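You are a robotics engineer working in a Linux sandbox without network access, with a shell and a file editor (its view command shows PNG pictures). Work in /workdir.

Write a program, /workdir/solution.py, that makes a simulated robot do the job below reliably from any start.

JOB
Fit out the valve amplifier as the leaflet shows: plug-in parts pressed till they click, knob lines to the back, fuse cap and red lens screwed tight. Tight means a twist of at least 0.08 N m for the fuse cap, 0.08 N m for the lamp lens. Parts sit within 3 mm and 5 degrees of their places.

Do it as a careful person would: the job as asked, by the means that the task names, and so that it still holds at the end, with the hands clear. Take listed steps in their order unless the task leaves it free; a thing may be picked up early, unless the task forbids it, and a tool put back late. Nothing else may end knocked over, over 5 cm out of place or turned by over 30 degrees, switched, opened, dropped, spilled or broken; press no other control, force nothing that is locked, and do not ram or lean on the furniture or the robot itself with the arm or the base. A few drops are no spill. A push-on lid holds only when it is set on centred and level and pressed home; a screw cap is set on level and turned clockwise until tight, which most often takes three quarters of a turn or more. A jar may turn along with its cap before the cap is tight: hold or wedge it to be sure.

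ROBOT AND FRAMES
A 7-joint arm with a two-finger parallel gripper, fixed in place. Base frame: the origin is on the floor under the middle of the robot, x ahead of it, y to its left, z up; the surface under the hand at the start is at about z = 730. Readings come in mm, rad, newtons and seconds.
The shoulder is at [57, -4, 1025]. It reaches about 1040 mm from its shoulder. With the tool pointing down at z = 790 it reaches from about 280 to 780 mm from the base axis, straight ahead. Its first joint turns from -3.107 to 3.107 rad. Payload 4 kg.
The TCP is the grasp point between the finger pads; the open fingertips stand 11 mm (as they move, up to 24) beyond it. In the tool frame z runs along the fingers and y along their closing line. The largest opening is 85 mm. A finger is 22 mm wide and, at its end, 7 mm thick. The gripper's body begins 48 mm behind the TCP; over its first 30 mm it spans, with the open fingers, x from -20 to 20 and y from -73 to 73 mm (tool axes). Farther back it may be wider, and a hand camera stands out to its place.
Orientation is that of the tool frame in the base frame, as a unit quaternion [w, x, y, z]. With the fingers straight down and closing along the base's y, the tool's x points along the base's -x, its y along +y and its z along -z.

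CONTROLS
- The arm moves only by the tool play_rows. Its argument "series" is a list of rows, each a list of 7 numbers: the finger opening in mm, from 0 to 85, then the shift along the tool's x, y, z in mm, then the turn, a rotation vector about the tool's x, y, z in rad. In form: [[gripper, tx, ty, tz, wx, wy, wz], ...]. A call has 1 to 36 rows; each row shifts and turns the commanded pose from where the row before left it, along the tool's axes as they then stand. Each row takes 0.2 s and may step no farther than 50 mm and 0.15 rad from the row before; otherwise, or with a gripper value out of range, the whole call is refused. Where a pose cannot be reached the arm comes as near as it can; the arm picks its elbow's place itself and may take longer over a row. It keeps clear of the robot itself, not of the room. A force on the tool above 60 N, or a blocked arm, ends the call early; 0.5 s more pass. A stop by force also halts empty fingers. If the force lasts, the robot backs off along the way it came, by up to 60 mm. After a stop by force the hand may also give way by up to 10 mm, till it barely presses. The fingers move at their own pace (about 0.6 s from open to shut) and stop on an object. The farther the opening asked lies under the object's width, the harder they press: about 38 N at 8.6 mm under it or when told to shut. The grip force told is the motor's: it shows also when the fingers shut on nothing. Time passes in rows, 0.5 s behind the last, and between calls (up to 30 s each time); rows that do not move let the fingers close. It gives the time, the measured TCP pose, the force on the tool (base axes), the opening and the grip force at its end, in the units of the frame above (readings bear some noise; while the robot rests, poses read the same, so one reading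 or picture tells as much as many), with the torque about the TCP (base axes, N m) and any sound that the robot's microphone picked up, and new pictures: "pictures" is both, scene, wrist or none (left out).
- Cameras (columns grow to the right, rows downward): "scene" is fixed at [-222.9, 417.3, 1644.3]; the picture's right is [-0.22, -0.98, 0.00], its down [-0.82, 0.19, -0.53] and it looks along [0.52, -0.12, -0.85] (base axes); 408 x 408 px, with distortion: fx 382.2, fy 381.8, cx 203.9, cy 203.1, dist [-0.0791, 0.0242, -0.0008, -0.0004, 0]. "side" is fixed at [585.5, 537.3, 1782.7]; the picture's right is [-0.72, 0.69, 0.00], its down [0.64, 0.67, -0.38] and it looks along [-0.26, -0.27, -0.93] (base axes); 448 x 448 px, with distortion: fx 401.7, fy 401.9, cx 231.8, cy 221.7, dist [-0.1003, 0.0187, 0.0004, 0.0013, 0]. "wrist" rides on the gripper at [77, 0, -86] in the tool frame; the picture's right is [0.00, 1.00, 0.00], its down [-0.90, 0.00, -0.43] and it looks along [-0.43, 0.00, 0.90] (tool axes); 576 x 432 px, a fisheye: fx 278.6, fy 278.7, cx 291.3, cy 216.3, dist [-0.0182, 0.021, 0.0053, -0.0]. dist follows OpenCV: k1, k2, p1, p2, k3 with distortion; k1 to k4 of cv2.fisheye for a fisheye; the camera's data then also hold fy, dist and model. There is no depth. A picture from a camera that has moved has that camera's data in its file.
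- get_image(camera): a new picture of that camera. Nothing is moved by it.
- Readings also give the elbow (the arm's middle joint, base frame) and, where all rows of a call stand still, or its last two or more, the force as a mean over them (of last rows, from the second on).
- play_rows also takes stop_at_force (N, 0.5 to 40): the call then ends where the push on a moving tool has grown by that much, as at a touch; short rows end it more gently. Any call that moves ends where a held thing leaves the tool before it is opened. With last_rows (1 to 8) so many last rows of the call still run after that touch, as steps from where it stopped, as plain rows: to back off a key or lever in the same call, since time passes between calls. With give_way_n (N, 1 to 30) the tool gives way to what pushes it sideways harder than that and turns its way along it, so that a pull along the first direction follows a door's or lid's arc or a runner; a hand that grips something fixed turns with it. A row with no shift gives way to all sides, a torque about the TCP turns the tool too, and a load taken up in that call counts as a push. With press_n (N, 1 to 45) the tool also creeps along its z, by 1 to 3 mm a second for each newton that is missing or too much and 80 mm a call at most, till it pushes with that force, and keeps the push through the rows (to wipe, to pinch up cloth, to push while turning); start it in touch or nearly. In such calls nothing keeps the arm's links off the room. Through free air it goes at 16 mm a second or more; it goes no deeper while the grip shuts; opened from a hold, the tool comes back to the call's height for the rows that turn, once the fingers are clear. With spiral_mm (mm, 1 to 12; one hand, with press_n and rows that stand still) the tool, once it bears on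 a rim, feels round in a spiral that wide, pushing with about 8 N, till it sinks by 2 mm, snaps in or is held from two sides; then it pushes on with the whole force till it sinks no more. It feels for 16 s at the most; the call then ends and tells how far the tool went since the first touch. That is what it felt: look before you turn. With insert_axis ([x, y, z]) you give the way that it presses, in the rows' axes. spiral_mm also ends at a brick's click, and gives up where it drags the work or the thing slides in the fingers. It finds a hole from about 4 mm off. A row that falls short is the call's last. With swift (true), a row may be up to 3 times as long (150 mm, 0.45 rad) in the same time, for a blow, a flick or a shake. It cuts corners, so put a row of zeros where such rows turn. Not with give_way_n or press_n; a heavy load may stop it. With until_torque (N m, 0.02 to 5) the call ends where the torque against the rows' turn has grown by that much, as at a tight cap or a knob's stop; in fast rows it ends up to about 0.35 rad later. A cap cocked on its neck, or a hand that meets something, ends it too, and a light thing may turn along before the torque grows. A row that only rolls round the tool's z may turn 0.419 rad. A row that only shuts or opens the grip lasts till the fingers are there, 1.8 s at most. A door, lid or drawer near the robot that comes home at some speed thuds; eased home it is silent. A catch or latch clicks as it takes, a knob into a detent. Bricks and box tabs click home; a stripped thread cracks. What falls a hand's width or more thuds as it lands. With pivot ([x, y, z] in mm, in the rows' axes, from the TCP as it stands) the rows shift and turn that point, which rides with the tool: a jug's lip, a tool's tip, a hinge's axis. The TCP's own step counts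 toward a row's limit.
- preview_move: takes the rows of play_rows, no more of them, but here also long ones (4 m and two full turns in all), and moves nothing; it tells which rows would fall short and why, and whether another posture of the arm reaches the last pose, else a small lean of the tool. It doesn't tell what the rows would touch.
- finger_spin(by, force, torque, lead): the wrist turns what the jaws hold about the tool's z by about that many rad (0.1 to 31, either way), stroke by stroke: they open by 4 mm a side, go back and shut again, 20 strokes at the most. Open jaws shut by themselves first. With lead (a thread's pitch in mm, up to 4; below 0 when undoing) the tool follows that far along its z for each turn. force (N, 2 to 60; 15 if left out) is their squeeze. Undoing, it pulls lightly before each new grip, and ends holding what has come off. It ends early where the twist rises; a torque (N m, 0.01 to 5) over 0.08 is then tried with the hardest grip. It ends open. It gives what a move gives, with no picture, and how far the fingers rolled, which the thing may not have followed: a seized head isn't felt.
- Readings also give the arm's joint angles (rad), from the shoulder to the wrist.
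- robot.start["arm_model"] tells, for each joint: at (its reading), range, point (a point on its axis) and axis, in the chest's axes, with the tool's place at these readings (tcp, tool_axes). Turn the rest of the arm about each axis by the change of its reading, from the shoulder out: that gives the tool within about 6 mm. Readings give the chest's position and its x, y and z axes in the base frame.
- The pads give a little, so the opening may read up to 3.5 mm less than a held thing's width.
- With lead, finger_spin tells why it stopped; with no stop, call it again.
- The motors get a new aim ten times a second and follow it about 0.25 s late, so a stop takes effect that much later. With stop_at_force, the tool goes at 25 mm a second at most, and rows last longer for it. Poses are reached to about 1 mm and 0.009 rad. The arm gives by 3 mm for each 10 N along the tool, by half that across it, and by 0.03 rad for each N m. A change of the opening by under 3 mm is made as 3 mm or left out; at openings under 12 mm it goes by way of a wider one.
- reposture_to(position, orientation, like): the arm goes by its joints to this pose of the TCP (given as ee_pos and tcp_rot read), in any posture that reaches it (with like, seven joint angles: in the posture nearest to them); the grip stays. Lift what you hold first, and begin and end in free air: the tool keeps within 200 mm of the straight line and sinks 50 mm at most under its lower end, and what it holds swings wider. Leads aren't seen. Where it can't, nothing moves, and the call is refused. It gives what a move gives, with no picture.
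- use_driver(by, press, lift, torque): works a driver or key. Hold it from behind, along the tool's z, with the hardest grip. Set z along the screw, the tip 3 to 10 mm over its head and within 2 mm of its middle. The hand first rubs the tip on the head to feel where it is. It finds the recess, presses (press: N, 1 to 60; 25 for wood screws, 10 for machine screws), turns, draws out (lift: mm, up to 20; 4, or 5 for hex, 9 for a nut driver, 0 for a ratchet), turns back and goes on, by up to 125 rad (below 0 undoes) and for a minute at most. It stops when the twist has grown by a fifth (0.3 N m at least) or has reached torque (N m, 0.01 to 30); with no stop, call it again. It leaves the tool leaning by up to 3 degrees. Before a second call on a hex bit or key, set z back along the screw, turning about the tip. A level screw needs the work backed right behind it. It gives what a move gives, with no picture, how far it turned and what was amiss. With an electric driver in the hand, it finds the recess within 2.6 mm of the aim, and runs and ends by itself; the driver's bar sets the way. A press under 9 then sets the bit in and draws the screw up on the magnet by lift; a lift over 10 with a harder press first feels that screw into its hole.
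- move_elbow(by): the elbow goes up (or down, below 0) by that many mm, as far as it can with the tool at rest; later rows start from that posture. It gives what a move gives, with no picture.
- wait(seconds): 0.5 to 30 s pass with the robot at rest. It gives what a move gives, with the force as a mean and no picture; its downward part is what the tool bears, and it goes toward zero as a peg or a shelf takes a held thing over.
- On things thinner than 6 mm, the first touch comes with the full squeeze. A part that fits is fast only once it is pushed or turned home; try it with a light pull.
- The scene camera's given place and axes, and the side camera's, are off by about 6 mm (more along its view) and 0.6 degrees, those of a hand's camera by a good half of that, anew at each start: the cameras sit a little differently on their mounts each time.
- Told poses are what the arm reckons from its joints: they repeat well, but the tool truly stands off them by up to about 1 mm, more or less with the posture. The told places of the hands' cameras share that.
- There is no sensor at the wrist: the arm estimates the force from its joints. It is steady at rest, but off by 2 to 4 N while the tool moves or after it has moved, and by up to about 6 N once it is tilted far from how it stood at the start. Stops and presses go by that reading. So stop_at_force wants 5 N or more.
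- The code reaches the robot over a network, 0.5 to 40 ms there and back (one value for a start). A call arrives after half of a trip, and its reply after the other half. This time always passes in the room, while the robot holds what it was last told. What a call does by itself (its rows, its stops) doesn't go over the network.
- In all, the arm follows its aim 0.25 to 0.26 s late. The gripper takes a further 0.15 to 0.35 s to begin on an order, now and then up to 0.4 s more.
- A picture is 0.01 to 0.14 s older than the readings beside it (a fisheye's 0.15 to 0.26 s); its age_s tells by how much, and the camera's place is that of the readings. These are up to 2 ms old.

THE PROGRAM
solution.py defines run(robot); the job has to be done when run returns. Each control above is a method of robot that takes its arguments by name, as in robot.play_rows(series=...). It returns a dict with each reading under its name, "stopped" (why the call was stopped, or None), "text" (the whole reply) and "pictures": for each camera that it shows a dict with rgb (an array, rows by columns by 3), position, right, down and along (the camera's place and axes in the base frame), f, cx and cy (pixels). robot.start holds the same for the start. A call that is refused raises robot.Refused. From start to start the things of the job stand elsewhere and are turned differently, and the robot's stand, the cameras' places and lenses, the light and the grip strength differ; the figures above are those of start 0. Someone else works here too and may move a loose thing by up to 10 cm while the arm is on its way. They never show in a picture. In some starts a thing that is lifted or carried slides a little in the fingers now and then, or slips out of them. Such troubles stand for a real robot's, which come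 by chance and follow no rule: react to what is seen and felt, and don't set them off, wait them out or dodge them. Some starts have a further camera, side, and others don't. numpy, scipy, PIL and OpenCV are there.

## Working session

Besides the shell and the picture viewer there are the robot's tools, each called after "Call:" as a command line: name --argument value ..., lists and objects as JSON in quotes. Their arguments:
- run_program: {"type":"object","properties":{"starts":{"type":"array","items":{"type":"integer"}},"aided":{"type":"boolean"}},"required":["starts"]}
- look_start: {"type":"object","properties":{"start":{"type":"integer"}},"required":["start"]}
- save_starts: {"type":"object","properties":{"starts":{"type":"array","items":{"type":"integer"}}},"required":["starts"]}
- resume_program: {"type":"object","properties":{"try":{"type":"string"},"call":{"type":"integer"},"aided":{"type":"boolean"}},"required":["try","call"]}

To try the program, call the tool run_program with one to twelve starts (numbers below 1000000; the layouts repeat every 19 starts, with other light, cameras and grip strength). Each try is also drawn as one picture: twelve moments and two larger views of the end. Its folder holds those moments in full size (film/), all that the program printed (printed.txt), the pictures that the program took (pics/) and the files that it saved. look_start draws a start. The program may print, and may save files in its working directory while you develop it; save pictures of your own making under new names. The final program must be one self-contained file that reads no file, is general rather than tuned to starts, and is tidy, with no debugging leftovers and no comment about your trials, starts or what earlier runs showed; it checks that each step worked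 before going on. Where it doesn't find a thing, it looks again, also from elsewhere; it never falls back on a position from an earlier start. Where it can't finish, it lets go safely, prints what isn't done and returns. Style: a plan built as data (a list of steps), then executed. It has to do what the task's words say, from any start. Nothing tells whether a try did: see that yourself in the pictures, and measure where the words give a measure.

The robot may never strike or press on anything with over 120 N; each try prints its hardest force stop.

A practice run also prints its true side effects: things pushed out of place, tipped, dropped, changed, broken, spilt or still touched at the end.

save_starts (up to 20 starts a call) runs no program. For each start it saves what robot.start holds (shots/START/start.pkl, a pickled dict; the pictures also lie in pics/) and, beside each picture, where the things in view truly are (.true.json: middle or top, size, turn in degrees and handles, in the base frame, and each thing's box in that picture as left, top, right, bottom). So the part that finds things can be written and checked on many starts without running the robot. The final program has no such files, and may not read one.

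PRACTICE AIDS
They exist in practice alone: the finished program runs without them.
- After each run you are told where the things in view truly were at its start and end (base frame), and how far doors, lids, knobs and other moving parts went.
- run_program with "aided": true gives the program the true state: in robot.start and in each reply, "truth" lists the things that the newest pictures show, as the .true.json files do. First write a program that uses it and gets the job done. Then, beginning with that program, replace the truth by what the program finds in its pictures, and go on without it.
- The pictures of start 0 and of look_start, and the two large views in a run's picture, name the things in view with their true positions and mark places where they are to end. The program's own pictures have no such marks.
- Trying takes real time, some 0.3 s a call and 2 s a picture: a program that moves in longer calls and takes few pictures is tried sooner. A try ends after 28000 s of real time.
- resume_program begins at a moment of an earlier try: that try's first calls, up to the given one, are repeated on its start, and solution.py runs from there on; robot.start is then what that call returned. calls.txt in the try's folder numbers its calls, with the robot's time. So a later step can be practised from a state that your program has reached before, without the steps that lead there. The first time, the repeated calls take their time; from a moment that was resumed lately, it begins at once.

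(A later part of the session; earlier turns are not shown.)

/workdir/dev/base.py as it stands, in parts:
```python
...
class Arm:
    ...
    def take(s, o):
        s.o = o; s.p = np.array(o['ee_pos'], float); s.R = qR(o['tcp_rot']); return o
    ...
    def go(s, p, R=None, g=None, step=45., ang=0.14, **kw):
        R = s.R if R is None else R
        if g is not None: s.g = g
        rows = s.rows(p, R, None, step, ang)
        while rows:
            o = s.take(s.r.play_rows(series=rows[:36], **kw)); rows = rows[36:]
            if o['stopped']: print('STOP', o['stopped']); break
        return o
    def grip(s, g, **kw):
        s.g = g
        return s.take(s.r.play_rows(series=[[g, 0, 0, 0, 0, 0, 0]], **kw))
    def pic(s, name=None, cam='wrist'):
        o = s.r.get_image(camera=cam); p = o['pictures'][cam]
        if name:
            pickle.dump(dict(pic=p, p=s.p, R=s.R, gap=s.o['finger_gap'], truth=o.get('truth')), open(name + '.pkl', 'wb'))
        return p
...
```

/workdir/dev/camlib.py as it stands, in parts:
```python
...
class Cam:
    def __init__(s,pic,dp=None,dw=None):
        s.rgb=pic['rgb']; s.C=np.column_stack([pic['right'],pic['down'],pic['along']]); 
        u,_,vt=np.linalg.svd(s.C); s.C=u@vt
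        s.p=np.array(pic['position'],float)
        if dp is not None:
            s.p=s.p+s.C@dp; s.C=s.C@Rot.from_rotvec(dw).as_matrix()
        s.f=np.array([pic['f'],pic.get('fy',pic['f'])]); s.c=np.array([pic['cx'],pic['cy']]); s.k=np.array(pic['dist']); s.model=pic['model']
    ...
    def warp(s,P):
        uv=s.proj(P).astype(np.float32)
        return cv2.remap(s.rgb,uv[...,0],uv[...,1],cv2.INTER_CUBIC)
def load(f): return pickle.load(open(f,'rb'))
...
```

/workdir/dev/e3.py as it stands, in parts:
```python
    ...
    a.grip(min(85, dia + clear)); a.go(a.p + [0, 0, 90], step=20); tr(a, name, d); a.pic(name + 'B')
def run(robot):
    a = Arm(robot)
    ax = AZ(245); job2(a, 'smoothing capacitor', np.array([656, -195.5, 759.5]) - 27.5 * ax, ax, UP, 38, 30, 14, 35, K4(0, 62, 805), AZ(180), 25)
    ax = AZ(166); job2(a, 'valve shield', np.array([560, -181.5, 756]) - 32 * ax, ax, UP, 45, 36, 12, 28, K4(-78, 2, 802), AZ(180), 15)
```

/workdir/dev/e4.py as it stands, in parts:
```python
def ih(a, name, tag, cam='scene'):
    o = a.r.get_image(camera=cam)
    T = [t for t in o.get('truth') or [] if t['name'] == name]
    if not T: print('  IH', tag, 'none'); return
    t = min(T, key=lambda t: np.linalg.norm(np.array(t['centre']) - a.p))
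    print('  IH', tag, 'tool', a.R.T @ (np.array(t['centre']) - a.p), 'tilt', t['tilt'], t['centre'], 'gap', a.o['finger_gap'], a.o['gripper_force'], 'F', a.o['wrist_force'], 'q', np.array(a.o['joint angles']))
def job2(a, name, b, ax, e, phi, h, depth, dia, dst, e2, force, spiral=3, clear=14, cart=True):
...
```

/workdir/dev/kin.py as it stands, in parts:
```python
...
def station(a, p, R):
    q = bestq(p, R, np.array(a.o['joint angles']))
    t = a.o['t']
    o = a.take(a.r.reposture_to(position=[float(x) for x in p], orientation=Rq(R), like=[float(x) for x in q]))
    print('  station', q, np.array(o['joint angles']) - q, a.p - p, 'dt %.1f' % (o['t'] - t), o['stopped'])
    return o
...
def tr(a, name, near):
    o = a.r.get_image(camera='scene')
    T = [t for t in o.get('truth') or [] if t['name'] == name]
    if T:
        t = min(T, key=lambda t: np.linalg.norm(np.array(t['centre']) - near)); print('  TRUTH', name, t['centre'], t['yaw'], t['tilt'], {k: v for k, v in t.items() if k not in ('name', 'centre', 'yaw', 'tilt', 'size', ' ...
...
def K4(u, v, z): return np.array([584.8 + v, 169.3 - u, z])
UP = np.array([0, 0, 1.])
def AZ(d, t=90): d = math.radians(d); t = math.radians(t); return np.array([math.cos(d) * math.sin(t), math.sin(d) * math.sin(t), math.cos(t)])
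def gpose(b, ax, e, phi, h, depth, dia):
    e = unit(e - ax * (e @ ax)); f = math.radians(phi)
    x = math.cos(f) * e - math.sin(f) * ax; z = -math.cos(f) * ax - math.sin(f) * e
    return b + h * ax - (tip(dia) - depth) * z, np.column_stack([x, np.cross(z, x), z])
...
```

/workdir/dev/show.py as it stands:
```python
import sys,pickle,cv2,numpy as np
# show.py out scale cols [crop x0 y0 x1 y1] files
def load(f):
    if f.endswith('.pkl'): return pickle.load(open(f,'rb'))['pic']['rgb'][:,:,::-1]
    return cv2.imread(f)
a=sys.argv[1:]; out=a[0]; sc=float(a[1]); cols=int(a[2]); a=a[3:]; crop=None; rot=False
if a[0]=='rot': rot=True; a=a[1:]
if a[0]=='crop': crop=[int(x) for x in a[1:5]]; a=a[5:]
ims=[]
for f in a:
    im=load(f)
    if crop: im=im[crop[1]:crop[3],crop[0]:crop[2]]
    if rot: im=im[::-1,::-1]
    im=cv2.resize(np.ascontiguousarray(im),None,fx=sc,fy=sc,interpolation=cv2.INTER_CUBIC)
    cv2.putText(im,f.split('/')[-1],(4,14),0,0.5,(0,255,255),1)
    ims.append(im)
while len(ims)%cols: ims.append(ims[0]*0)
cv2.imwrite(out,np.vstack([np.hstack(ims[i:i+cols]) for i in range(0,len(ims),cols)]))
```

Call:
run_program --starts '[4]' --aided true

```text
start 4: the program ran to its end; ended at 154 s after 102 calls; force stops 1, the hardest at 68 N; side effects: none; picture: runs/011_start4/film.png
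truly, at the start (base frame, mm): fuse middle [442.0, 495.0, 758.0], turned -90.0 degrees; small valve middle [582.0, 570.0, 740.0], turned 91.0 degrees; valve shield middle [631.0, -50.0, 756.0], turned 2.0 degrees; small valve middle [742.0, 471.0, 752.0], turned -61.0 degrees; valve shield middle [702.0, -130.0, 756.0], turned 69.0 degrees; small valve middle [475.0, 614.0, 741.0], turned -90.0 degrees; valve shield middle [560.0, -181.0, 756.0], turned 76.0 degrees; power valve middle [575.0, 500.0, 790.0], turned -90.0 degrees; power valve middle [602.0, 354.0, 758.0], turned 9.0 degrees; rectifier valve middle [648.0, 458.0, 799.0], turned -90.0 degrees; smoothing capacitor middle [628.0, -119.0, 760.0], turned -83.0 degrees; smoothing capacitor middle [656.0, -195.0, 759.0], turned 159.0 degrees; pilot lamp middle [390.0, 409.0, 748.0], turned -108.0 degrees; fuse cap middle [515.0, -170.0, 753.0], turned -90.0 degrees; lamp lens middle [448.0, -170.0, 757.0], turned -90.0 degrees; control knob middle [448.0, -58.0, 751.0], turned -65.0 degrees
truly, at the end (base frame, mm): fuse middle [475.0, 380.0, 771.0], turned -175.0 degrees; small valve middle [582.0, 570.0, 740.0], turned 91.0 degrees; valve shield middle [631.0, -50.0, 756.0], turned 2.0 degrees; small valve middle [742.0, 471.0, 752.0], turned -61.0 degrees; valve shield middle [702.0, -130.0, 756.0], turned 69.0 degrees; small valve middle [475.0, 614.0, 741.0], turned -90.0 degrees; valve shield middle [560.0, -181.0, 756.0], turned 76.0 degrees; power valve middle [575.0, 500.0, 790.0], turned -90.0 degrees; power valve middle [602.0, 354.0, 758.0], turned 9.0 degrees; rectifier valve middle [648.0, 458.0, 799.0], turned -90.0 degrees; smoothing capacitor middle [628.0, -119.0, 760.0], turned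 -83.0 degrees; smoothing capacitor middle [656.0, -195.0, 759.0], turned 159.0 degrees; pilot lamp middle [390.0, 409.0, 748.0], turned -108.0 degrees; fuse cap middle [573.0, 32.0, 820.0], turned 48.0 degrees; lamp lens middle [517.0, 38.0, 816.0], turned -58.0 degrees; control knob middle [448.0, -58.0, 751.0], turned -65.0 degrees
[ -97.39 -348.4    96.11] tilt 0 [475.0, 380.0, 771.0] gap 0.0 31.0 F [-1.9, -0.3, -0.6] q [ 0.27  0.67  0.34  1.54 -0.26  0.97  0.15]
t: 104.2 | ee_pos: [572.0, 32.7, 837.0] | wrist_force: [-4.8, -3.6, 10.8] | mean force: [-0.83, -0.91, 7.5] | finger_gap: 0.0 | gripper_force: 29.5 | the tool went since the first touch: [-0.9, 0.7, 0.0] | stops so far: 1, the hardest at 68 N
  bottom [ -1.54   1.66 -26.6 ]
  IH in tool [-104.49 -345.35   64.82] tilt 0 [475.0, 380.0, 771.0] gap 0.0 29.5 F [-4.8, -3.6, 10.8] q [ 0.25  0.71  0.31  1.57 -0.26  0.9   0.13]
  TRUTH fuse [475.0, 380.0, 771.0] -175.0 0 {}
== fuse cap
  station [-0.36  0.5  -0.    1.51  0.    1.13  0.36] [ 0.01 -0.    0.02  0.   -0.01 -0.    0.01] [-0.4 -0.4  0.1] dt 2.3 None
  IH shut tool [ 0.25  0.14 27.3 ] tilt 0 [515.0, -171.0, 753.0] gap 22.0 39.2 F [-0.7, 1.1, 0.6] q [-0.35  0.75  0.02  1.71 -0.01  0.68  0.37]
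STOP stopped in row 28: the force on the tool changed by as much as was asked; the commanded pose now lies on the row's line, as far along as the tool got
t: 127.7 | ee_pos: [573.1, 31.2, 848.3] | wrist_force: [-0.4, 0.0, 0.9] | finger_gap: 22.0 | gripper_force: 38.7 | stops so far: 1, the hardest at 68 N | stopped in row 28: the force on the tool changed by as much as was asked; the commanded pose now lies on the row's line, as far along as the tool got
  bottom [ 0.04  0.17 -3.  ] moment [0.21, -0.1, 0.15] q7 0.827
  IH touch tool [ 0.59 -0.39 27.3 ] tilt 0 [573.0, 32.0, 821.0] gap 22.0 38.7 F [-0.4, 0.0, 0.9] q [-0.1   0.7  -0.25  1.54  0.2   0.93  0.83]
t: 131.9 | ee_pos: [573.1, 31.9, 847.9] | wrist_force: [-2.3, 0.7, 5.7] | finger_gap: 22.0 | gripper_force: 38.3 | stops so far: 1, the hardest at 68 N
  bottom [ 0.57  0.79 -3.4 ] moment [0.26, -0.18, 0.09] q7 -1.154
  TRUTH fuse cap [573.0, 32.0, 821.0] -167.0 0 {}
t: 144.2 | ee_pos: [573.1, 32.4, 844.8] | wrist_force: [-2.0, 0.8, 5.5] | finger_gap: 22.0 | gripper_force: 38.7 | stops so far: 1, the hardest at 68 N
  bottom [ 0.67  1.31 -6.5 ] moment [0.42, 0.07, 0.05] q7 -1.852
  TRUTH fuse cap [573.0, 32.0, 820.0] 55.0 0 {}
t: 151.5 | ee_pos: [573.0, 30.5, 842.4] | wrist_force: [0.4, 0.8, 1.1] | finger_gap: 22.0 | gripper_force: 39.2 | stops so far: 1, the hardest at 68 N | stopped in row 2: the torque grew by the amount asked; the commanded pose is now the measured one
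  bottom [-0.01 -0.58 -8.9 ] moment [-0.01, -0.11, 0.13] q7 0.066
  TRUTH fuse cap [573.0, 32.0, 820.0] 48.0 0 {}
  TRUTH fuse cap [573.0, 32.0, 820.0] 48.0 0 {}
```

```bash
cd /workdir; cat runs/011_start4/printed.txt | cut -c1-330 | sed 's/; the commanded pose is now the measured one//; s/finger_gap/g/; s/gripper_force/gf/' | head -60
```

```text
== pilot lamp
  station [ 0.36  0.86 -0.    1.37 -0.92  1.53  2.33] [-0.03  0.   -0.05 -0.    0.03 -0.02 -0.02] [-0.36  0.19 -0.1 ] dt 5.2 None
STOP stopped in row 1: the force on the tool passed its limit at 68 N (the readings are from after the stop)
  IH at tool [-14.99  -3.62  38.27] tilt 95 [390.0, 409.0, 748.0] gap 21.1 0.1 F [-0.1, 0.2, 0.3] q [ 0.36  1.09 -0.04  1.45 -0.91  1.22  2.56]
  IH shut tool [-17.76  -2.48  37.21] tilt 95 [390.0, 409.0, 748.0] gap 0.0 29.0 F [-3.1, -0.3, 1.6] q [ 0.35  1.1  -0.05  1.43 -0.91  1.25  2.56]
  IH lift tool [-24.58   0.03  38.87] tilt 95 [390.0, 409.0, 748.0] gap 0.0 28.9 F [-8.0, -1.4, 10.6] q [ 0.33  1.13 -0.06  1.39 -0.9   1.31  2.53]
  IH high tool [-159.08   -0.46  120.8 ] tilt 95 [390.0, 409.0, 748.0] gap 0.0 28.9 F [-0.6, -0.3, -2.5] q [ 0.31  0.9  -0.06  1.34 -0.89  1.53  2.32]
  IH over tool [194.33 371.32  93.57] tilt 95 [390.0, 409.0, 748.0] gap 0.0 28.7 F [-1.4, -1.6, 0.8] q [0.42 0.17 0.32 2.32 0.21 0.06 2.82]
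  IH low tool [142.42 371.41  12.81] tilt 95 [390.0, 409.0, 748.0] gap 0.0 28.2 F [-0.2, -2.0, 1.5] q [ 0.48  0.49  0.45  2.45  0.32 -0.39  2.66]
t: 34.6 | ee_pos: [488.6, 37.1, 818.7] | wrist_force: [0.5, -1.5, 2.0] | mean force: [-3.59, -0.94, 9.5] | g: 0.0 | gf: 29.2 | the tool went since the first touch: [-10.1, -0.4, -6.8] | stops so far: 1, the hardest at 68 N | stopped in row 10: it sank and bears again, or is held from two sides; the commanded 
  bottom [  7.83  -2.69 -16.08]
  IH in tool [120.12 372.29   1.01] tilt 95 [390.0, 409.0, 748.0] gap 0.0 29.2 F [0.5, -1.5, 2.0] q [ 0.49  0.6   0.48  2.53  0.3  -0.6   2.67]
  TRUTH pilot lamp [390.0, 409.0, 748.0] -108.0 95 {}
== lamp lens
  station [-0.41  0.37 -0.    1.73 -0.    1.05  0.41] [ 0.03 -0.    0.04  0.   -0.01 -0.    0.02] [ 0.1  0.1 -0.5] dt 7.0 None
  IH shut tool [-0.1  -0.22 19.8 ] tilt 0 [448.0, -171.0, 758.0] gap 22.9 38.7 F [-0.2, -1.1, 0.7] q [-0.42  0.67  0.01  1.92 -0.01  0.55  0.43]
STOP stopped in row 28: the force on the tool changed by as much as was asked; the commanded pose now lies on the row's line, as far along as the tool got
t: 61.8 | ee_pos: [517.4, 37.9, 836.3] | wrist_force: [-0.6, -1.9, -0.1] | g: 22.9 | gf: 38.6 | stops so far: 1, the hardest at 68 N | stopped in row 28: the force on the tool changed by as much as was asked; the commanded pose now lies on the row's line, as far along as the tool got
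  bottom [-0.02  0.69 -3.  ] moment [0.36, -0.08, 0.05] q7 0.778
  IH touch tool [-0.15 -0.33 20.3 ] tilt 0 [517.0, 38.0, 816.0] gap 22.9 38.6 F [-0.6, -1.9, -0.1] q [-0.1   0.63 -0.27  1.75  0.21  0.79  0.78]
t: 63.7 | ee_pos: [517.5, 37.8, 836.3] | wrist_force: [-0.4, 0.1, 0.6] | g: 22.9 | gf: 38.4 | stops so far: 1, the hardest at 68 N | stopped in row 3: the torque grew by the amount asked
  bottom [ 0.16  0.87 -3.  ] moment [0.16, -0.19, 0.03] q7 0.389
  TRUTH lamp lens [517.0, 38.0, 816.0] -58.0 0 {}
  TRUTH lamp lens [517.0, 38.0, 816.0] -58.0 0 {}
== fuse
  station [ 0.91  0.84 -0.    0.88  0.    1.42  0.66] [-0.01 -0.   -0.03  0.    0.02 -0.   -0.01] [-0.2  0.2  0.1] dt 3.1 None
  IH at none
  IH shut none
  IH lift none
  IH high none
STOP stopped in row 8: the held thing left the tool
  IH over tool [ 33.98 -35.16 183.66] tilt 0 [475.0, 380.0, 771.0] gap 0.0 30.9 F [-0.2, -0.9, 0.9] q [ 0.7   0.62  0.08  1.29 -0.06  1.24  0.4 ]
  IH low tool [ -97.39 -348.4    96.11] tilt 0 [475.0, 380.0, 771.0] gap 0.0 31.0 F [-1.9, -0.3, -0.6] q [ 0.27  0.67  0.34  1.54 -0.26  0.97  0.15]
t: 104.2 | ee_pos: [572.0, 32.7, 837.0] | wrist_force: [-4.8, -3.6, 10.8] | mean force: [-0.83, -0.91, 7.5] | g: 0.0 | gf: 29.5 | the tool went since the first touch: [-0.9, 0.7, 0.0] | stops so far: 1, the hardest at 68 N
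  bottom [ -1.54   1.66 -26.6 ]
  IH in tool [-104.49 -345.35   64.82] tilt 0 [475.0, 380.0, 771.0] gap 0.0 29.5 F [-4.8, -3.6, 10.8] q [ 0.25  0.71  0.31  1.57 -0.26  0.9   0.13]
  TRUTH fuse [475.0, 380.0, 771.0] -175.0 0 {}
== fuse cap
  station [-0.36  0.5  -0.    1.51  0.    1.13  0.36] [ 0.01 -0.    0.02  0.   -0.01 -0.    0.01] [-0.4 -0.4  0.1] dt 2.3 None
  IH shut tool [ 0.25  0.14 27.3 ] tilt 0 [515.0, -171.0, 753.0] gap 22.0 39.2 F [-0.7, 1.1, 0.6] q [-0.35  0.75  0.02  1.71 -0.01  0.68  0.37]
STOP stopped in row 28: the force on the tool changed by as much as was asked; the commanded pose now lies on the row's line, as far along as the tool got
t: 127.7 | ee_pos: [573.1, 31.2, 848.3] | wrist_force: [-0.4, 0.0, 0.9] | g: 22.0 | gf: 38.7 | stops so far: 1, the hardest at 68 N | stopped in row 28: the force on the tool changed by as much as was asked; the commanded pose now lies on the row's line, as far along as the tool got
  bottom [ 0.04  0.17 -3.  ] moment [0.21, -0.1, 0.15] q7 0.827
  IH touch tool [ 0.59 -0.39 27.3 ] tilt 0 [573.0, 32.0, 821.0] gap 22.0 38.7 F [-0.4, 0.0, 0.9] q [-0.1   0.7  -0.25  1.54  0.2   0.93  0.83]
t: 131.9 | ee_pos: [573.1, 31.9, 847.9] | wrist_force: [-2.3, 0.7, 5.7] | g: 22.0 | gf: 38.3 | stops so far: 1, the hardest at 68 N
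  bottom [ 0.57  0.79 -3.4 ] moment [0.26, -0.18, 0.09] q7 -1.154
  TRUTH fuse cap [573.0, 32.0, 821.0] -167.0 0 {}
t: 144.2 | ee_pos: [573.1, 32.4, 844.8] | wrist_force: [-2.0, 0.8, 5.5] | g: 22.0 | gf: 38.7 | stops so far: 1, the hardest at 68 N
  bottom [ 0.67  1.31 -6.5 ] moment [0.42, 0.07, 0.05] q7 -1.852
  TRUTH fuse cap [573.0, 32.0, 820.0] 55.0 0 {}
t: 151.5 | ee_pos: [573.0, 30.5, 842.4] | wrist_force: [0.4, 0.8, 1.1] | g: 22.0 | gf: 39.2 | stops so far: 1, the hardest at 68 N | stopped in row 2: the torque grew by the amount asked
  bottom [-0.01 -0.58 -8.9 ] moment [-0.01, -0.11, 0.13] q7 0.066
  TRUTH fuse cap [573.0, 32.0, 820.0] 48.0 0 {}
  TRUTH fuse cap [573.0, 32.0, 820.0] 48.0 0 {}
```

```bash
cd /workdir; python - <<'EOF'
s=open('dev/e3.py').read()
s=s[:s.index('def run(robot)')]
s+='''
def short(o): return ' | '.join(l for l in o['text'].split('\\n') if not l.startswith(('chest','elbow','joint','tcp_rot','wrist_f','gripper_f','ee_pos')))
def screw(a, name, src, h, depth, dia, dst, yaw, single):
    robot = a.r
    print('==', name)
    p, R = gpose(src, UP, AZ(0), 0, h, depth, dia)
    a.go([a.p[0], a.p[1], max(a.p[2], 950)]); station(a, np.array([*p[:2], 950]), R)
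    a.go(p + UP * 35, R, g=dia + 12); a.go(p, R, step=8); a.go(p, R); a.grip(0); a.grip(0)
    bt = a.R.T @ (src - a.p)
    a.go([*p[:2], 900], R)
    p2, R2 = gpose(dst, UP, AZ(yaw), 0, h, depth, dia)
    a.go(p2 + UP * 50, R2); a.go(p2 + UP * 10, R2, step=20); a.go(p2 + UP * 10, R2)
    def where(): print('  bottom', a.p + a.R @ bt - dst, 'yaw %.0f' % np.degrees(np.arctan2(a.R[1, 0], a.R[0, 0])))
    o = a.go(a.p + [0, 0, -26], step=1, stop_at_force=6); where(); tr(a, name, dst)
    for i in range(16 if single else 3):
        o = a.take(robot.finger_spin(by=1.5 if single else 31, force=20, torque=0.15, lead=1.0)); print(short(o)); where(); tr(a, name, dst)
        a.g = dia + 8
        if single: a.go(a.p, R2, ang=0.14)
    a.grip(dia + 10); a.go(a.p + [0, 0, 70], step=20); tr(a, name, dst); a.pic(name + 'B')
def run(robot):
    a = Arm(robot)
    screw(a, 'lamp lens', K4(340, -137, 742), 15, 3, 23, K4(132, -68, 803.5), 45, False)
    screw(a, 'fuse cap', K4(340, -70, 742), 15, 1, 22, K4(138, -12, 813), 45, True)
'''
open('dev/e5.py','w').write(s)
EOF
cat dev/base.py dev/kin.py dev/e5.py > solution.py
```

```text
(no output)
```

Call:
run_program --starts '[4]' --aided true

```text
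start 4: the program ran to its end; ended at 324 s after 88 calls; force stops 0; side effects: none; picture: runs/012_start4/film.png
truly, at the start (base frame, mm): fuse middle [442.0, 495.0, 758.0], turned -90.0 degrees; small valve middle [582.0, 570.0, 740.0], turned 91.0 degrees; valve shield middle [631.0, -50.0, 756.0], turned 2.0 degrees; small valve middle [742.0, 471.0, 752.0], turned -61.0 degrees; valve shield middle [702.0, -130.0, 756.0], turned 69.0 degrees; small valve middle [475.0, 614.0, 741.0], turned -90.0 degrees; valve shield middle [560.0, -181.0, 756.0], turned 76.0 degrees; power valve middle [575.0, 500.0, 790.0], turned -90.0 degrees; power valve middle [602.0, 354.0, 758.0], turned 9.0 degrees; rectifier valve middle [648.0, 458.0, 799.0], turned -90.0 degrees; smoothing capacitor middle [628.0, -119.0, 760.0], turned -83.0 degrees; smoothing capacitor middle [656.0, -195.0, 759.0], turned 159.0 degrees; pilot lamp middle [390.0, 409.0, 748.0], turned -108.0 degrees; fuse cap middle [515.0, -170.0, 753.0], turned -90.0 degrees; lamp lens middle [448.0, -170.0, 757.0], turned -90.0 degrees; control knob middle [448.0, -58.0, 751.0], turned -65.0 degrees
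truly, at the end (base frame, mm): small valve middle [582.0, 570.0, 740.0], turned 91.0 degrees; valve shield middle [631.0, -50.0, 756.0], turned 2.0 degrees; small valve middle [742.0, 471.0, 752.0], turned -61.0 degrees; valve shield middle [702.0, -130.0, 756.0], turned 69.0 degrees; small valve middle [475.0, 614.0, 741.0], turned -90.0 degrees; valve shield middle [560.0, -181.0, 756.0], turned 76.0 degrees; power valve middle [575.0, 500.0, 790.0], turned -90.0 degrees; power valve middle [602.0, 354.0, 758.0], turned 9.0 degrees; rectifier valve middle [648.0, 458.0, 799.0], turned -90.0 degrees; smoothing capacitor middle [628.0, -119.0, 760.0], turned -83.0 degrees; smoothing capacitor middle [656.0, -195.0, 759.0], turned 159.0 degrees; pilot lamp middle [390.0, 409.0, 748.0], turned -108.0 degrees; fuse cap middle [573.0, 32.0, 818.0], turned -44.0 degrees; lamp lens middle [517.0, 38.0, 813.0], turned -44.0 degrees; control knob middle [448.0, -58.0, 751.0], turned -65.0 degrees; control knob middle [448.0, -114.0, 751.0], turned -130.0 degrees
-41
  TRUTH fuse cap [573.0, 32.0, 820.0] 160.0 0 {}
t: 213.5 | mean force: [-0.06, -1.14, 1.95] | moment: [0.16, -0.06, 0.02] | finger_gap: 32.9 | fingers rolled: 1.501 | strokes: 2
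  bottom [-0.18  0.43 -3.5 ] yaw -41
  TRUTH fuse cap [573.0, 32.0, 819.0] 74.0 0 {}
t: 224.0 | mean force: [-0.08, -0.33, -0.05] | moment: [0.09, -0.09, 0.08] | finger_gap: 32.5 | fingers rolled: 1.501 | strokes: 2
  bottom [-0.21  0.4  -4.  ] yaw -41
  TRUTH fuse cap [573.0, 32.0, 819.0] -12.0 0 {}
t: 234.2 | mean force: [-0.64, 0.1, 1.05] | moment: [0.08, -0.18, 0.08] | finger_gap: 32.9 | fingers rolled: 1.501 | strokes: 2
  bottom [-0.12  0.53 -4.  ] yaw -41
  TRUTH fuse cap [573.0, 32.0, 819.0] -98.0 0 {}
t: 244.5 | mean force: [-0.63, -0.76, 0.71] | moment: [0.18, -0.21, 0.08] | finger_gap: 32.9 | fingers rolled: 1.501 | strokes: 2
  bottom [-0.17  0.3  -4.  ] yaw -41
  TRUTH fuse cap [573.0, 32.0, 819.0] 176.0 0 {}
t: 254.7 | mean force: [-0.25, -1.07, 2.54] | moment: [0.1, -0.06, 0.16] | finger_gap: 32.9 | fingers rolled: 1.501 | strokes: 2
  bottom [ 0.75 -0.3  -5.1 ] yaw -41
  TRUTH fuse cap [573.0, 32.0, 818.0] 89.0 0 {}
t: 264.9 | mean force: [-0.12, -0.06, -0.74] | moment: [-0.06, -0.09, 0.19] | finger_gap: 32.9 | fingers rolled: 1.501 | strokes: 2
  bottom [ 0.15  0.15 -4.5 ] yaw -41
  TRUTH fuse cap [573.0, 32.0, 818.0] 4.0 0 {}
t: 281.1 | mean force: [-0.89, -0.7, 1.1] | moment: [0.06, -0.12, 0.06] | finger_gap: 33.5 | fingers rolled: 0.541 | strokes: 2 | stopped: the twist at the wrist rose to the torque asked for
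  bottom [-0.04 -0.33 -4.8 ] yaw 26
  TRUTH fuse cap [573.0, 32.0, 818.0] -43.0 0 {}
t: 294.0 | mean force: [0.41, -0.3, 0.28] | moment: [0.12, -0.13, 0.01] | finger_gap: 33.5 | fingers rolled: 0.035 | strokes: 2 | stopped: the twist at the wrist rose to the torque asked for
  bottom [ 0.34 -0.   -4.5 ] yaw 37
  TRUTH fuse cap [573.0, 32.0, 818.0] -43.0 0 {}
t: 307.0 | mean force: [-0.1, 0.06, 1.54] | moment: [-0.06, -0.07, 0.11] | finger_gap: 33.5 | fingers rolled: 0.035 | strokes: 2 | stopped: the twist at the wrist rose to the torque asked for
  bottom [ 0.14 -0.1  -4.6 ] yaw 37
  TRUTH fuse cap [573.0, 32.0, 818.0] -43.0 0 {}
t: 319.4 | mean force: [-1.75, -1.42, 1.06] | moment: [0.22, -0.5, 0.03] | finger_gap: 33.5 | fingers rolled: 0.035 | strokes: 2 | stopped: the twist at the wrist rose to the torque asked for
  bottom [ 0.29  0.15 -4.6 ] yaw 37
  TRUTH fuse cap [573.0, 32.0, 818.0] -44.0 0 {}
  TRUTH fuse cap [573.0, 32.0, 818.0] -44.0 0 {}
```

```bash
cd /workdir; cat runs/012_start4/printed.txt | cut -c1-330 | sed 's/; the commanded pose is now the measured one//; s/finger_gap/g/; s/gripper_force/gf/' | head -44
```

```text
== lamp lens
  station [-0.41  0.37 -0.    1.73 -0.    1.05  0.41] [-0.    0.    0.   -0.01  0.    0.01  0.  ] [ 0.3 -0.2 -0.3] dt 6.8 None
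STOP stopped in row 16: the force on the tool changed by as much as was asked; the commanded pose now lies on the row's line, as far along as the tool got
  bottom [ 0.38 -0.17 -2.5 ] yaw 45
  TRUTH lamp lens [517.0, 38.0, 816.0] -45.0 0 {}
t: 85.8 | mean force: [-1.24, -0.33, 0.32] | moment: [0.05, -0.26, 0.15] | g: 34.7 | fingers rolled: 16.93 | strokes: 6
  bottom [ 0.06  0.82 -5.1 ] yaw 155
  TRUTH lamp lens [517.0, 38.0, 813.0] 66.0 0 {}
t: 110.5 | mean force: [-0.3, 1.25, 0.87] | moment: [-0.22, -0.09, 0.05] | g: 34.4 | fingers rolled: 1.676 | strokes: 3 | stopped: the twist at the wrist rose to the torque asked for
  bottom [ 0.08  0.54 -5.1 ] yaw -77
  TRUTH lamp lens [517.0, 38.0, 813.0] -42.0 0 {}
t: 122.5 | mean force: [0.29, -1.32, 1.56] | moment: [0.3, -0.04, 0.12] | g: 34.7 | fingers rolled: 0.035 | strokes: 2 | stopped: the twist at the wrist rose to the torque asked for
  bottom [ 0.18  0.72 -5.  ] yaw -85
  TRUTH lamp lens [517.0, 38.0, 813.0] -43.0 0 {}
  TRUTH lamp lens [517.0, 38.0, 813.0] -43.0 0 {}
== fuse cap
  station [-0.36  0.5  -0.    1.51  0.    1.13  0.36] [ 0.01 -0.    0.01  0.   -0.   -0.    0.01] [-0.1 -0.4 -0.1] dt 5.6 None
STOP stopped in row 14: the force on the tool changed by as much as was asked; the commanded pose now lies on the row's line, as far along as the tool got
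  bottom [-0.08  0.04 -2.8 ] yaw 45
  TRUTH fuse cap [573.0, 32.0, 821.0] -45.0 0 {}
t: 151.8 | mean force: [-0.41, -0.55, 1.11] | moment: [0.07, -0.06, 0.11] | g: 32.9 | fingers rolled: 1.501 | strokes: 2
  bottom [-0.38  0.67 -3.  ] yaw -41
  TRUTH fuse cap [573.0, 32.0, 821.0] -131.0 0 {}
t: 162.4 | mean force: [-0.12, 0.49, 0.58] | moment: [-0.01, -0.11, 0.06] | g: 32.9 | fingers rolled: 1.501 | strokes: 2
  bottom [-0.51  0.6  -3.  ] yaw -41
  TRUTH fuse cap [573.0, 32.0, 821.0] 143.0 0 {}
t: 172.6 | mean force: [-1.05, -0.15, 1.45] | moment: [-0.02, -0.18, 0.11] | g: 32.9 | fingers rolled: 1.501 | strokes: 2
  bottom [ 0.21  0.27 -3.5 ] yaw -41
  TRUTH fuse cap [573.0, 32.0, 820.0] 58.0 0 {}
t: 182.8 | mean force: [0.72, 0.91, 0.57] | moment: [-0.12, -0.01, 0.06] | g: 32.9 | fingers rolled: 1.501 | strokes: 2
  bottom [-0.33  0.87 -3.8 ] yaw -41
  TRUTH fuse cap [573.0, 32.0, 820.0] -28.0 0 {}
t: 193.0 | mean force: [-0.68, -0.62, 0.88] | moment: [0.16, -0.25, 0.0] | g: 32.5 | fingers rolled: 1.501 | strokes: 2
  bottom [ 0.19  0.36 -3.7 ] yaw -41
  TRUTH fuse cap [573.0, 32.0, 820.0] -114.0 0 {}
t: 203.3 | mean force: [-1.29, -0.37, 0.65] | moment: [0.2, -0.26, 0.13] | g: 32.9 | fingers rolled: 1.501 | strokes: 2
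  bottom [ 0.07  0.43 -3.6 ] yaw -41
  TRUTH fuse cap [573.0, 32.0, 820.0] 160.0 0 {}
t: 213.5 | mean force: [-0.06, -1.14, 1.95] | moment: [0.16, -0.06, 0.02] | g: 32.9 | fingers rolled: 1.501 | strokes: 2
  bottom [-0.18  0.43 -3.5 ] yaw -41
  TRUTH fuse cap [573.0, 32.0, 819.0] 74.0 0 {}
t: 224.0 | mean force: [-0.08, -0.33, -0.05] | moment: [0.09, -0.09, 0.08] | g: 32.5 | fingers rolled: 1.501 | strokes: 2
  bottom [-0.21  0.4  -4.  ] yaw -41
  TRUTH fuse cap [573.0, 32.0, 819.0] -12.0 0 {}
```

```bash
cd /workdir
cat dev/fit0.py; ls runs/006_start4/*.pkl | xargs -n1 basename | tr '\n' ' '; python dev/show.py v/a.png 1.4 2 rot runs/006_start4/c0{0,3,6,9}.pkl
```

```text
import sys,glob; sys.path.insert(0,'dev')
from camlib import *
from scipy.optimize import least_squares
np.set_printoptions(precision=2,suppress=True,linewidth=200)
D=[load(f) for f in sorted(glob.glob('runs/006_start4/c*.pkl')) if f[-6:-4] not in('05','06','07')]
# name: x,y,z,r,polarity(+1 bright inside)
F={'V1':[592,298,803,11.5,1],'V2':[592,246,803,11.5,1],'V3':[592,194,803,11.5,1],'V4':[592,132,805,17,1],'V5':[592,74,805,17,1],'RE':[652,108,805,17,1],
 'h1':[504,490,755,7,-1],'h2':[504,440,755,7,-1],'h3':[504,540,755,7,-1],'h4':[575,415,755,10,-1],'h5':[442,430,755,5,-1]}
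# first guess from one view
d=D[1]; c=Cam(d['pic'])
def at(c,uv,z): r=c.ray(np.array(uv,float)); return c.p+r*(z-c.p[2])/r[2]
for n,uv,z in [('V1',(801,296),803),('V2',(735,293),803),('V3',(656,290),803),('V4',(542,288),805),('V5',(423,287),805),('RE',(489,397),805),('h2',(873,179),755),('h4',(868,270),755),('h5',(899,103),755),('h1',(913,190),755)]:
    F[n][:3]=at(c,np.array(uv)/1.6,z)
F['h3'][:3]=2*np.array(F['h1'][:3])-F['h2'][:3]
names=list(F); X=np.array([F[n][:4] for n in names],float); pol=[F[n][4] for n in names]
he=np.zeros(6); off=np.zeros((len(D),3))
def measure(c,x,pol,w):
    a=np.arange(48)*2*np.pi/48; s=np.linspace(-w,w,33); u=np.stack([np.cos(a),np.sin(a),0*a],-1)
    P=x[:3]+u[:,None]*(x[3]+s)[None,:,None]
    uv=c.proj(P)
    if (uv[...,0].min()<25 or uv[...,0].max()>550 or uv[...,1].min()<5 or uv[...,1].max()>250): return None
    im=c.warp(P).astype(np.float32); g=im[...,2] if pol>0 else im[...,0]
    g=cv2.GaussianBlur(g,(0,0),sigmaX=1.5,sigmaY=0.5); dg=-np.gradient(g,axis=1)*pol
    k=np.clip(dg.argmax(1),1,31); i=np.arange(48); y0,y1,y2=dg[i,k-1],dg[i,k],dg[i,k+1]
    t=s[k]+(s[1]-s[0])*np.clip(0.5*(y0-y2)/(y0-2*y1+y2-1e-6),-1,1)
    ok=y1/(s[1]-s[0])>8
    if ok.sum()<30: return None
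    return c.proj(x[:3]+u*(x[3]+t)[:,None])[ok]
def cams(he,off):
    cs=[Cam(d['pic'],he[:3],he[3:]) for d in D]
    for c,o in zip(cs,off): c.p=c.p+o
    return cs
for it,(w,use) in enumerate([(4,[0,1,15,16,17,18]),(4,[0,1,2,3,7,8,12,13,14,15,16,17,18]),(5,None),(4,None),(3,None),(2,None),(1.5,None)]):
    cs=cams(he,off); obs=[]
    for i,c in enumerate(cs):
        if use and i not in use: continue
        for j in range(len(names)):
            m=measure(c,X[j],pol[j],w)
            if m is not None: obs.append((i,j,c.ray(m)@c.C))
    def res(v):
        he=v[:6]; Xv=v[6:6+X.size].reshape(-1,4); o=v[6+X.size:].reshape(-1,3); cs=cams(he,o); r=[]
        for i,j,q in obs:
            d=q@cs[i].C.T; P=cs[i].p+d*((Xv[j,2]-cs[i].p[2])/d[:,2])[:,None]
            r.append(np.hypot(*(P[:,:2]-Xv[j,:2]).T)-Xv[j,3])
        r=np.concatenate(r); r=np.sign(r)*np.sqrt(2*0.09*np.log1p(r*r/0.09)) if it>2 else np.sign(r)*np.sqrt(2*np.log1p(r*r))
        return np.concatenate([r,he[:3]/10,he[3:]*50,o.ravel()*(3 if it>2 else 10),(Xv[6:,2]-755)*5,(Xv-X).ravel()*.02])
    s=least_squares(res,np.concatenate([he,X.ravel(),off.ravel()]),max_nfev=12,x_scale=np.concatenate([[1,1,1,.005,.005,.005],np.ones(X.size+off.size)]))
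    he=s.x[:6]; X=s.x[6:6+X.size].reshape(-1,4); off=s.x[6+X.size:].reshape(-1,3)
    print(it,len(obs),he[:3],np.degrees(he[3:]),np.std(s.fun))
for n,x in zip(names,X): print(n,x)
print(off.T)
pickle.dump((he,off),open('dev/he4.pkl','wb'))
c00.pkl c01.pkl c02.pkl c03.pkl c04.pkl c05.pkl c06.pkl c07.pkl c08.pkl c09.pkl c10.pkl c11.pkl c12.pkl c13.pkl c14.pkl c15.pkl c16.pkl c17.pkl c18.pkl c19.pkl c20.pkl c21.pkl g0.pkl g1.pkl g2.pkl g3.pkl gw0.pkl gw1.pkl gw2.pkl gw3.pkl 
```

View /workdir/v/a.png

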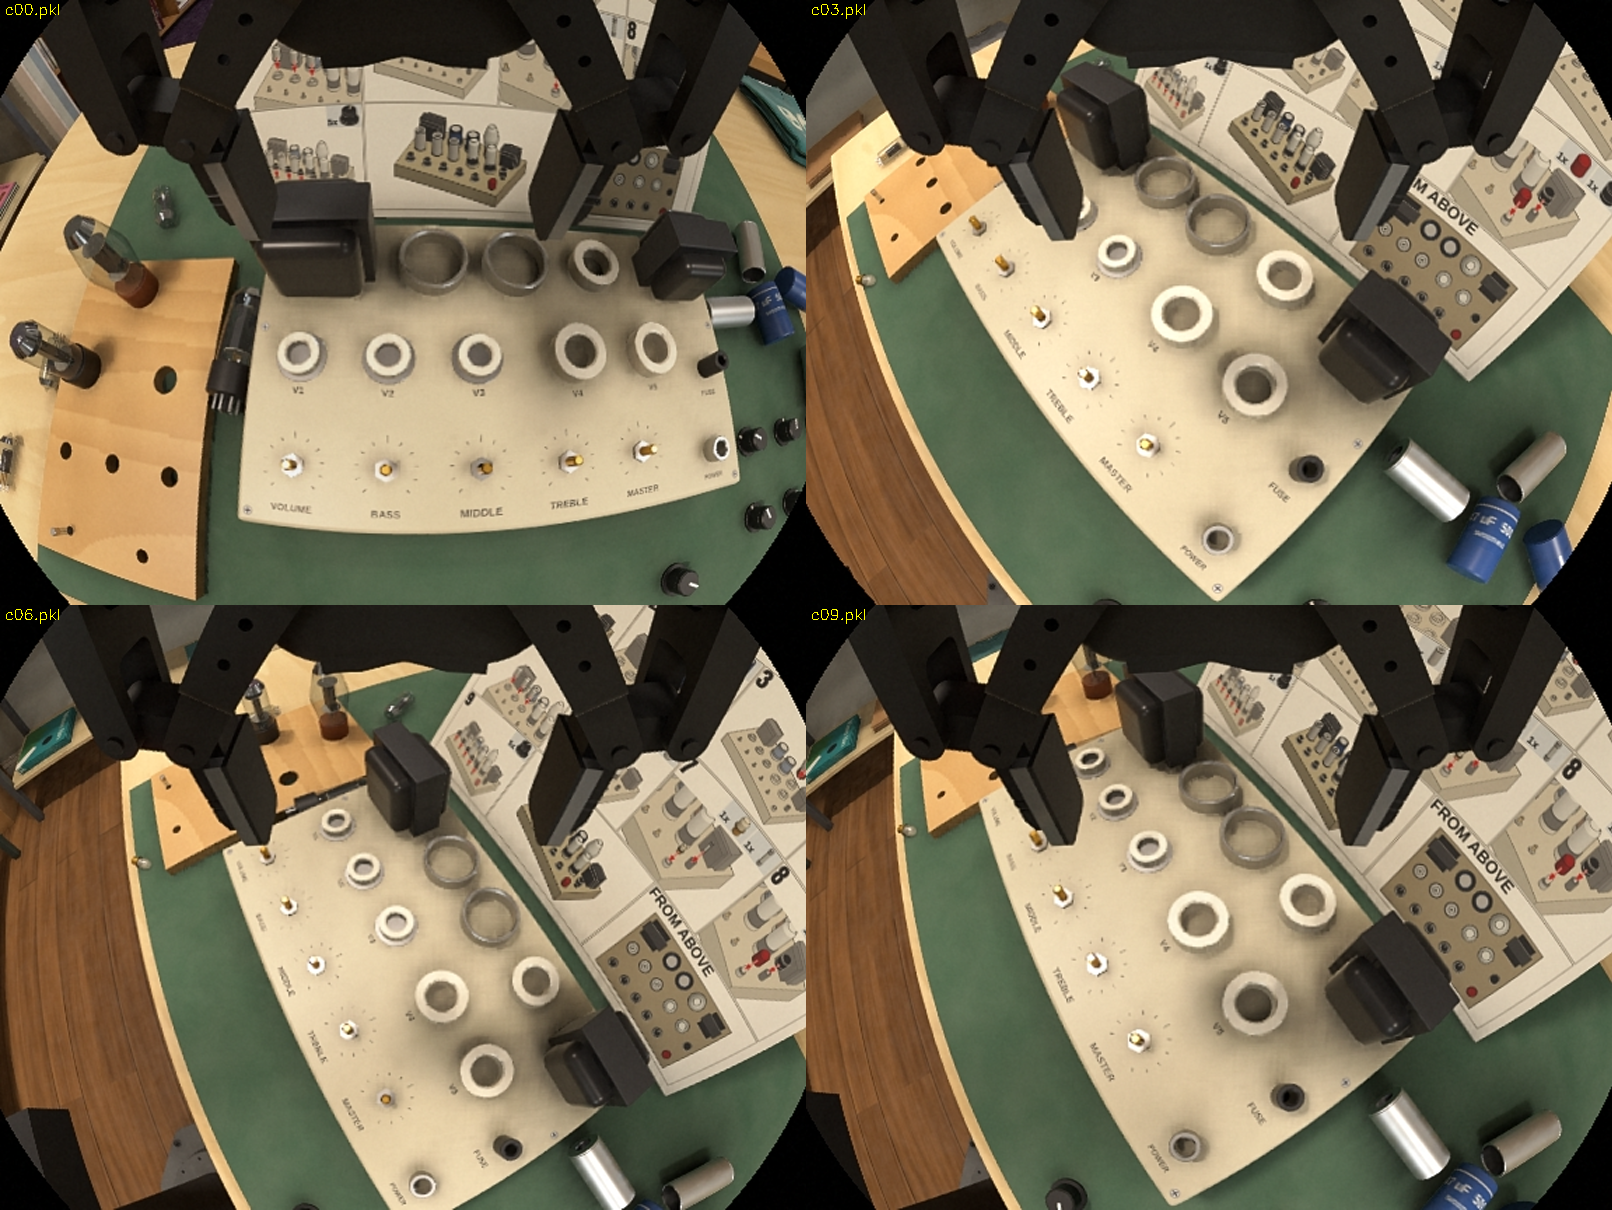

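```bash
cd /workdir; cat > /tmp/t.py <<'EOF'
import sys; sys.path.insert(0,'dev')
from camlib import *
ims=[]
for s in list(range(19))+[1000]:
    d=load(f'shots/{s}/start.pkl'); p=d['pictures']['scene']; c=Cam(p)
    x,y=np.meshgrid(np.arange(-300,1300,5.),np.arange(1000,-600,-5.))
    im=c.warp(np.stack([x,y,742+0*x],-1))[:,:,::-1].copy(); cv2.putText(im,str(s),(4,14),0,.5,(0,255,255)); ims.append(im)
    print(s,np.round(p['position']),p['model'],list(d['pictures']),np.round(d['ee_pos']),np.round(d['joint angles'],2))
cv2.imwrite('v/a.png',np.vstack([np.hstack(ims[i:i+5]) for i in range(0,20,5)]))
EOF
python /tmp/t.py
```

```text
0 [-223.  417. 1644.] radial ['scene', 'wrist', 'side'] [ 453.   76. 1073.] [-0.58  0.42 -1.14  1.5   0.38  1.47  2.57]
1 [-269.  304. 1585.] radial ['scene', 'wrist', 'side'] [ 466.  184. 1034.] [-0.05  0.43 -0.71  1.46  0.28  1.36  2.46]
2 [-220.  322. 1553.] radial ['scene', 'wrist', 'side'] [ 387.  248. 1119.] [ 0.57  0.23 -0.1   1.36  0.02  1.55  2.48]
3 [ 513. -594. 1407.] radial ['scene', 'wrist', 'side'] [ 428.   92. 1096.] [-0.68  0.53 -1.52  1.5   0.53  1.6   2.33]
4 [   6.  725. 1581.] radial ['scene', 'wrist', 'side'] [ 519.   -5. 1016.] [-0.7   0.72 -1.31  1.45  0.69  1.49  2.55]
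5 [ 674. -487. 1428.] radial ['scene', 'wrist', 'side'] [ 208.  382. 1094.] [ 1.18  0.23 -0.02  1.44  0.    1.47  1.94]
6 [ 696. -435. 1514.] radial ['scene', 'wrist', 'side'] [ 431.  160. 1077.] [-0.33  0.4  -1.08  1.48  0.35  1.48  2.39]
7 [  14.  488. 1566.] radial ['scene', 'wrist', 'side'] [ 541.  -54. 1023.] [ 0.34  0.5   0.74  1.39 -0.34  1.38 -2.74]
8 [-358.  334. 1573.] radial ['scene', 'wrist', 'side'] [ 450.  -96. 1049.] [ 0.16  0.24  0.52  1.6  -0.12  1.33 -2.76]
9 [-336.  370. 1432.] radial ['scene', 'wrist', 'side'] [ 440.  134. 1089.] [-0.43  0.42 -1.16  1.45  0.39  1.52  2.42]
10 [ 613. -394. 1571.] radial ['scene', 'wrist', 'side'] [ 130.  353. 1084.] [ 1.36  0.12 -0.01  1.61  0.    1.41  1.77]
11 [-280.  532. 1536.] radial ['scene', 'wrist', 'side'] [ 420.  188. 1092.] [ 0.07  0.27 -0.55  1.44  0.14  1.47  2.52]
12 [ 618. -562. 1963.] radial ['scene', 'wrist', 'side'] [  86.  452. 1025.] [ 1.48  0.36 -0.04  1.48  0.01  1.3   1.62]
13 [-377.  365. 1464.] radial ['scene', 'wrist', 'side'] [ 420.  188. 1081.] [ 0.05  0.27 -0.56  1.47  0.14  1.44  2.52]
14 [ 738. -720. 1962.] radial ['scene', 'wrist', 'side'] [ 271.  261. 1110.] [ 0.88  0.05 -0.01  1.6   0.    1.49  2.25]
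15 [ 730. -861. 1680.] radial ['scene', 'wrist', 'side'] [ 379.  260. 1119.] [ 0.65  0.23 -0.04  1.35  0.01  1.55  2.45]
16 [-552.  471. 1474.] radial ['scene', 'wrist', 'side'] [ 474.  -88. 1094.] [ 0.18  0.28  0.55  1.41 -0.14  1.49 -2.78]
17 [ 681. -862. 1617.] radial ['scene', 'wrist', 'side'] [ 220.  392. 1082.] [ 1.16  0.27 -0.02  1.43  0.    1.44  1.95]
18 [ 335. -385. 1633.] radial ['scene', 'wrist', 'side'] [  77.  368. 1102.] [ 1.49  0.13 -0.03  1.53  0.    1.47  1.62]
1000 [ 662. -628. 1899.] radial ['scene', 'wrist', 'side'] [ 269.  374. 1016.] [ 1.05  0.31 -0.01  1.58  0.    1.25  2.08]
```

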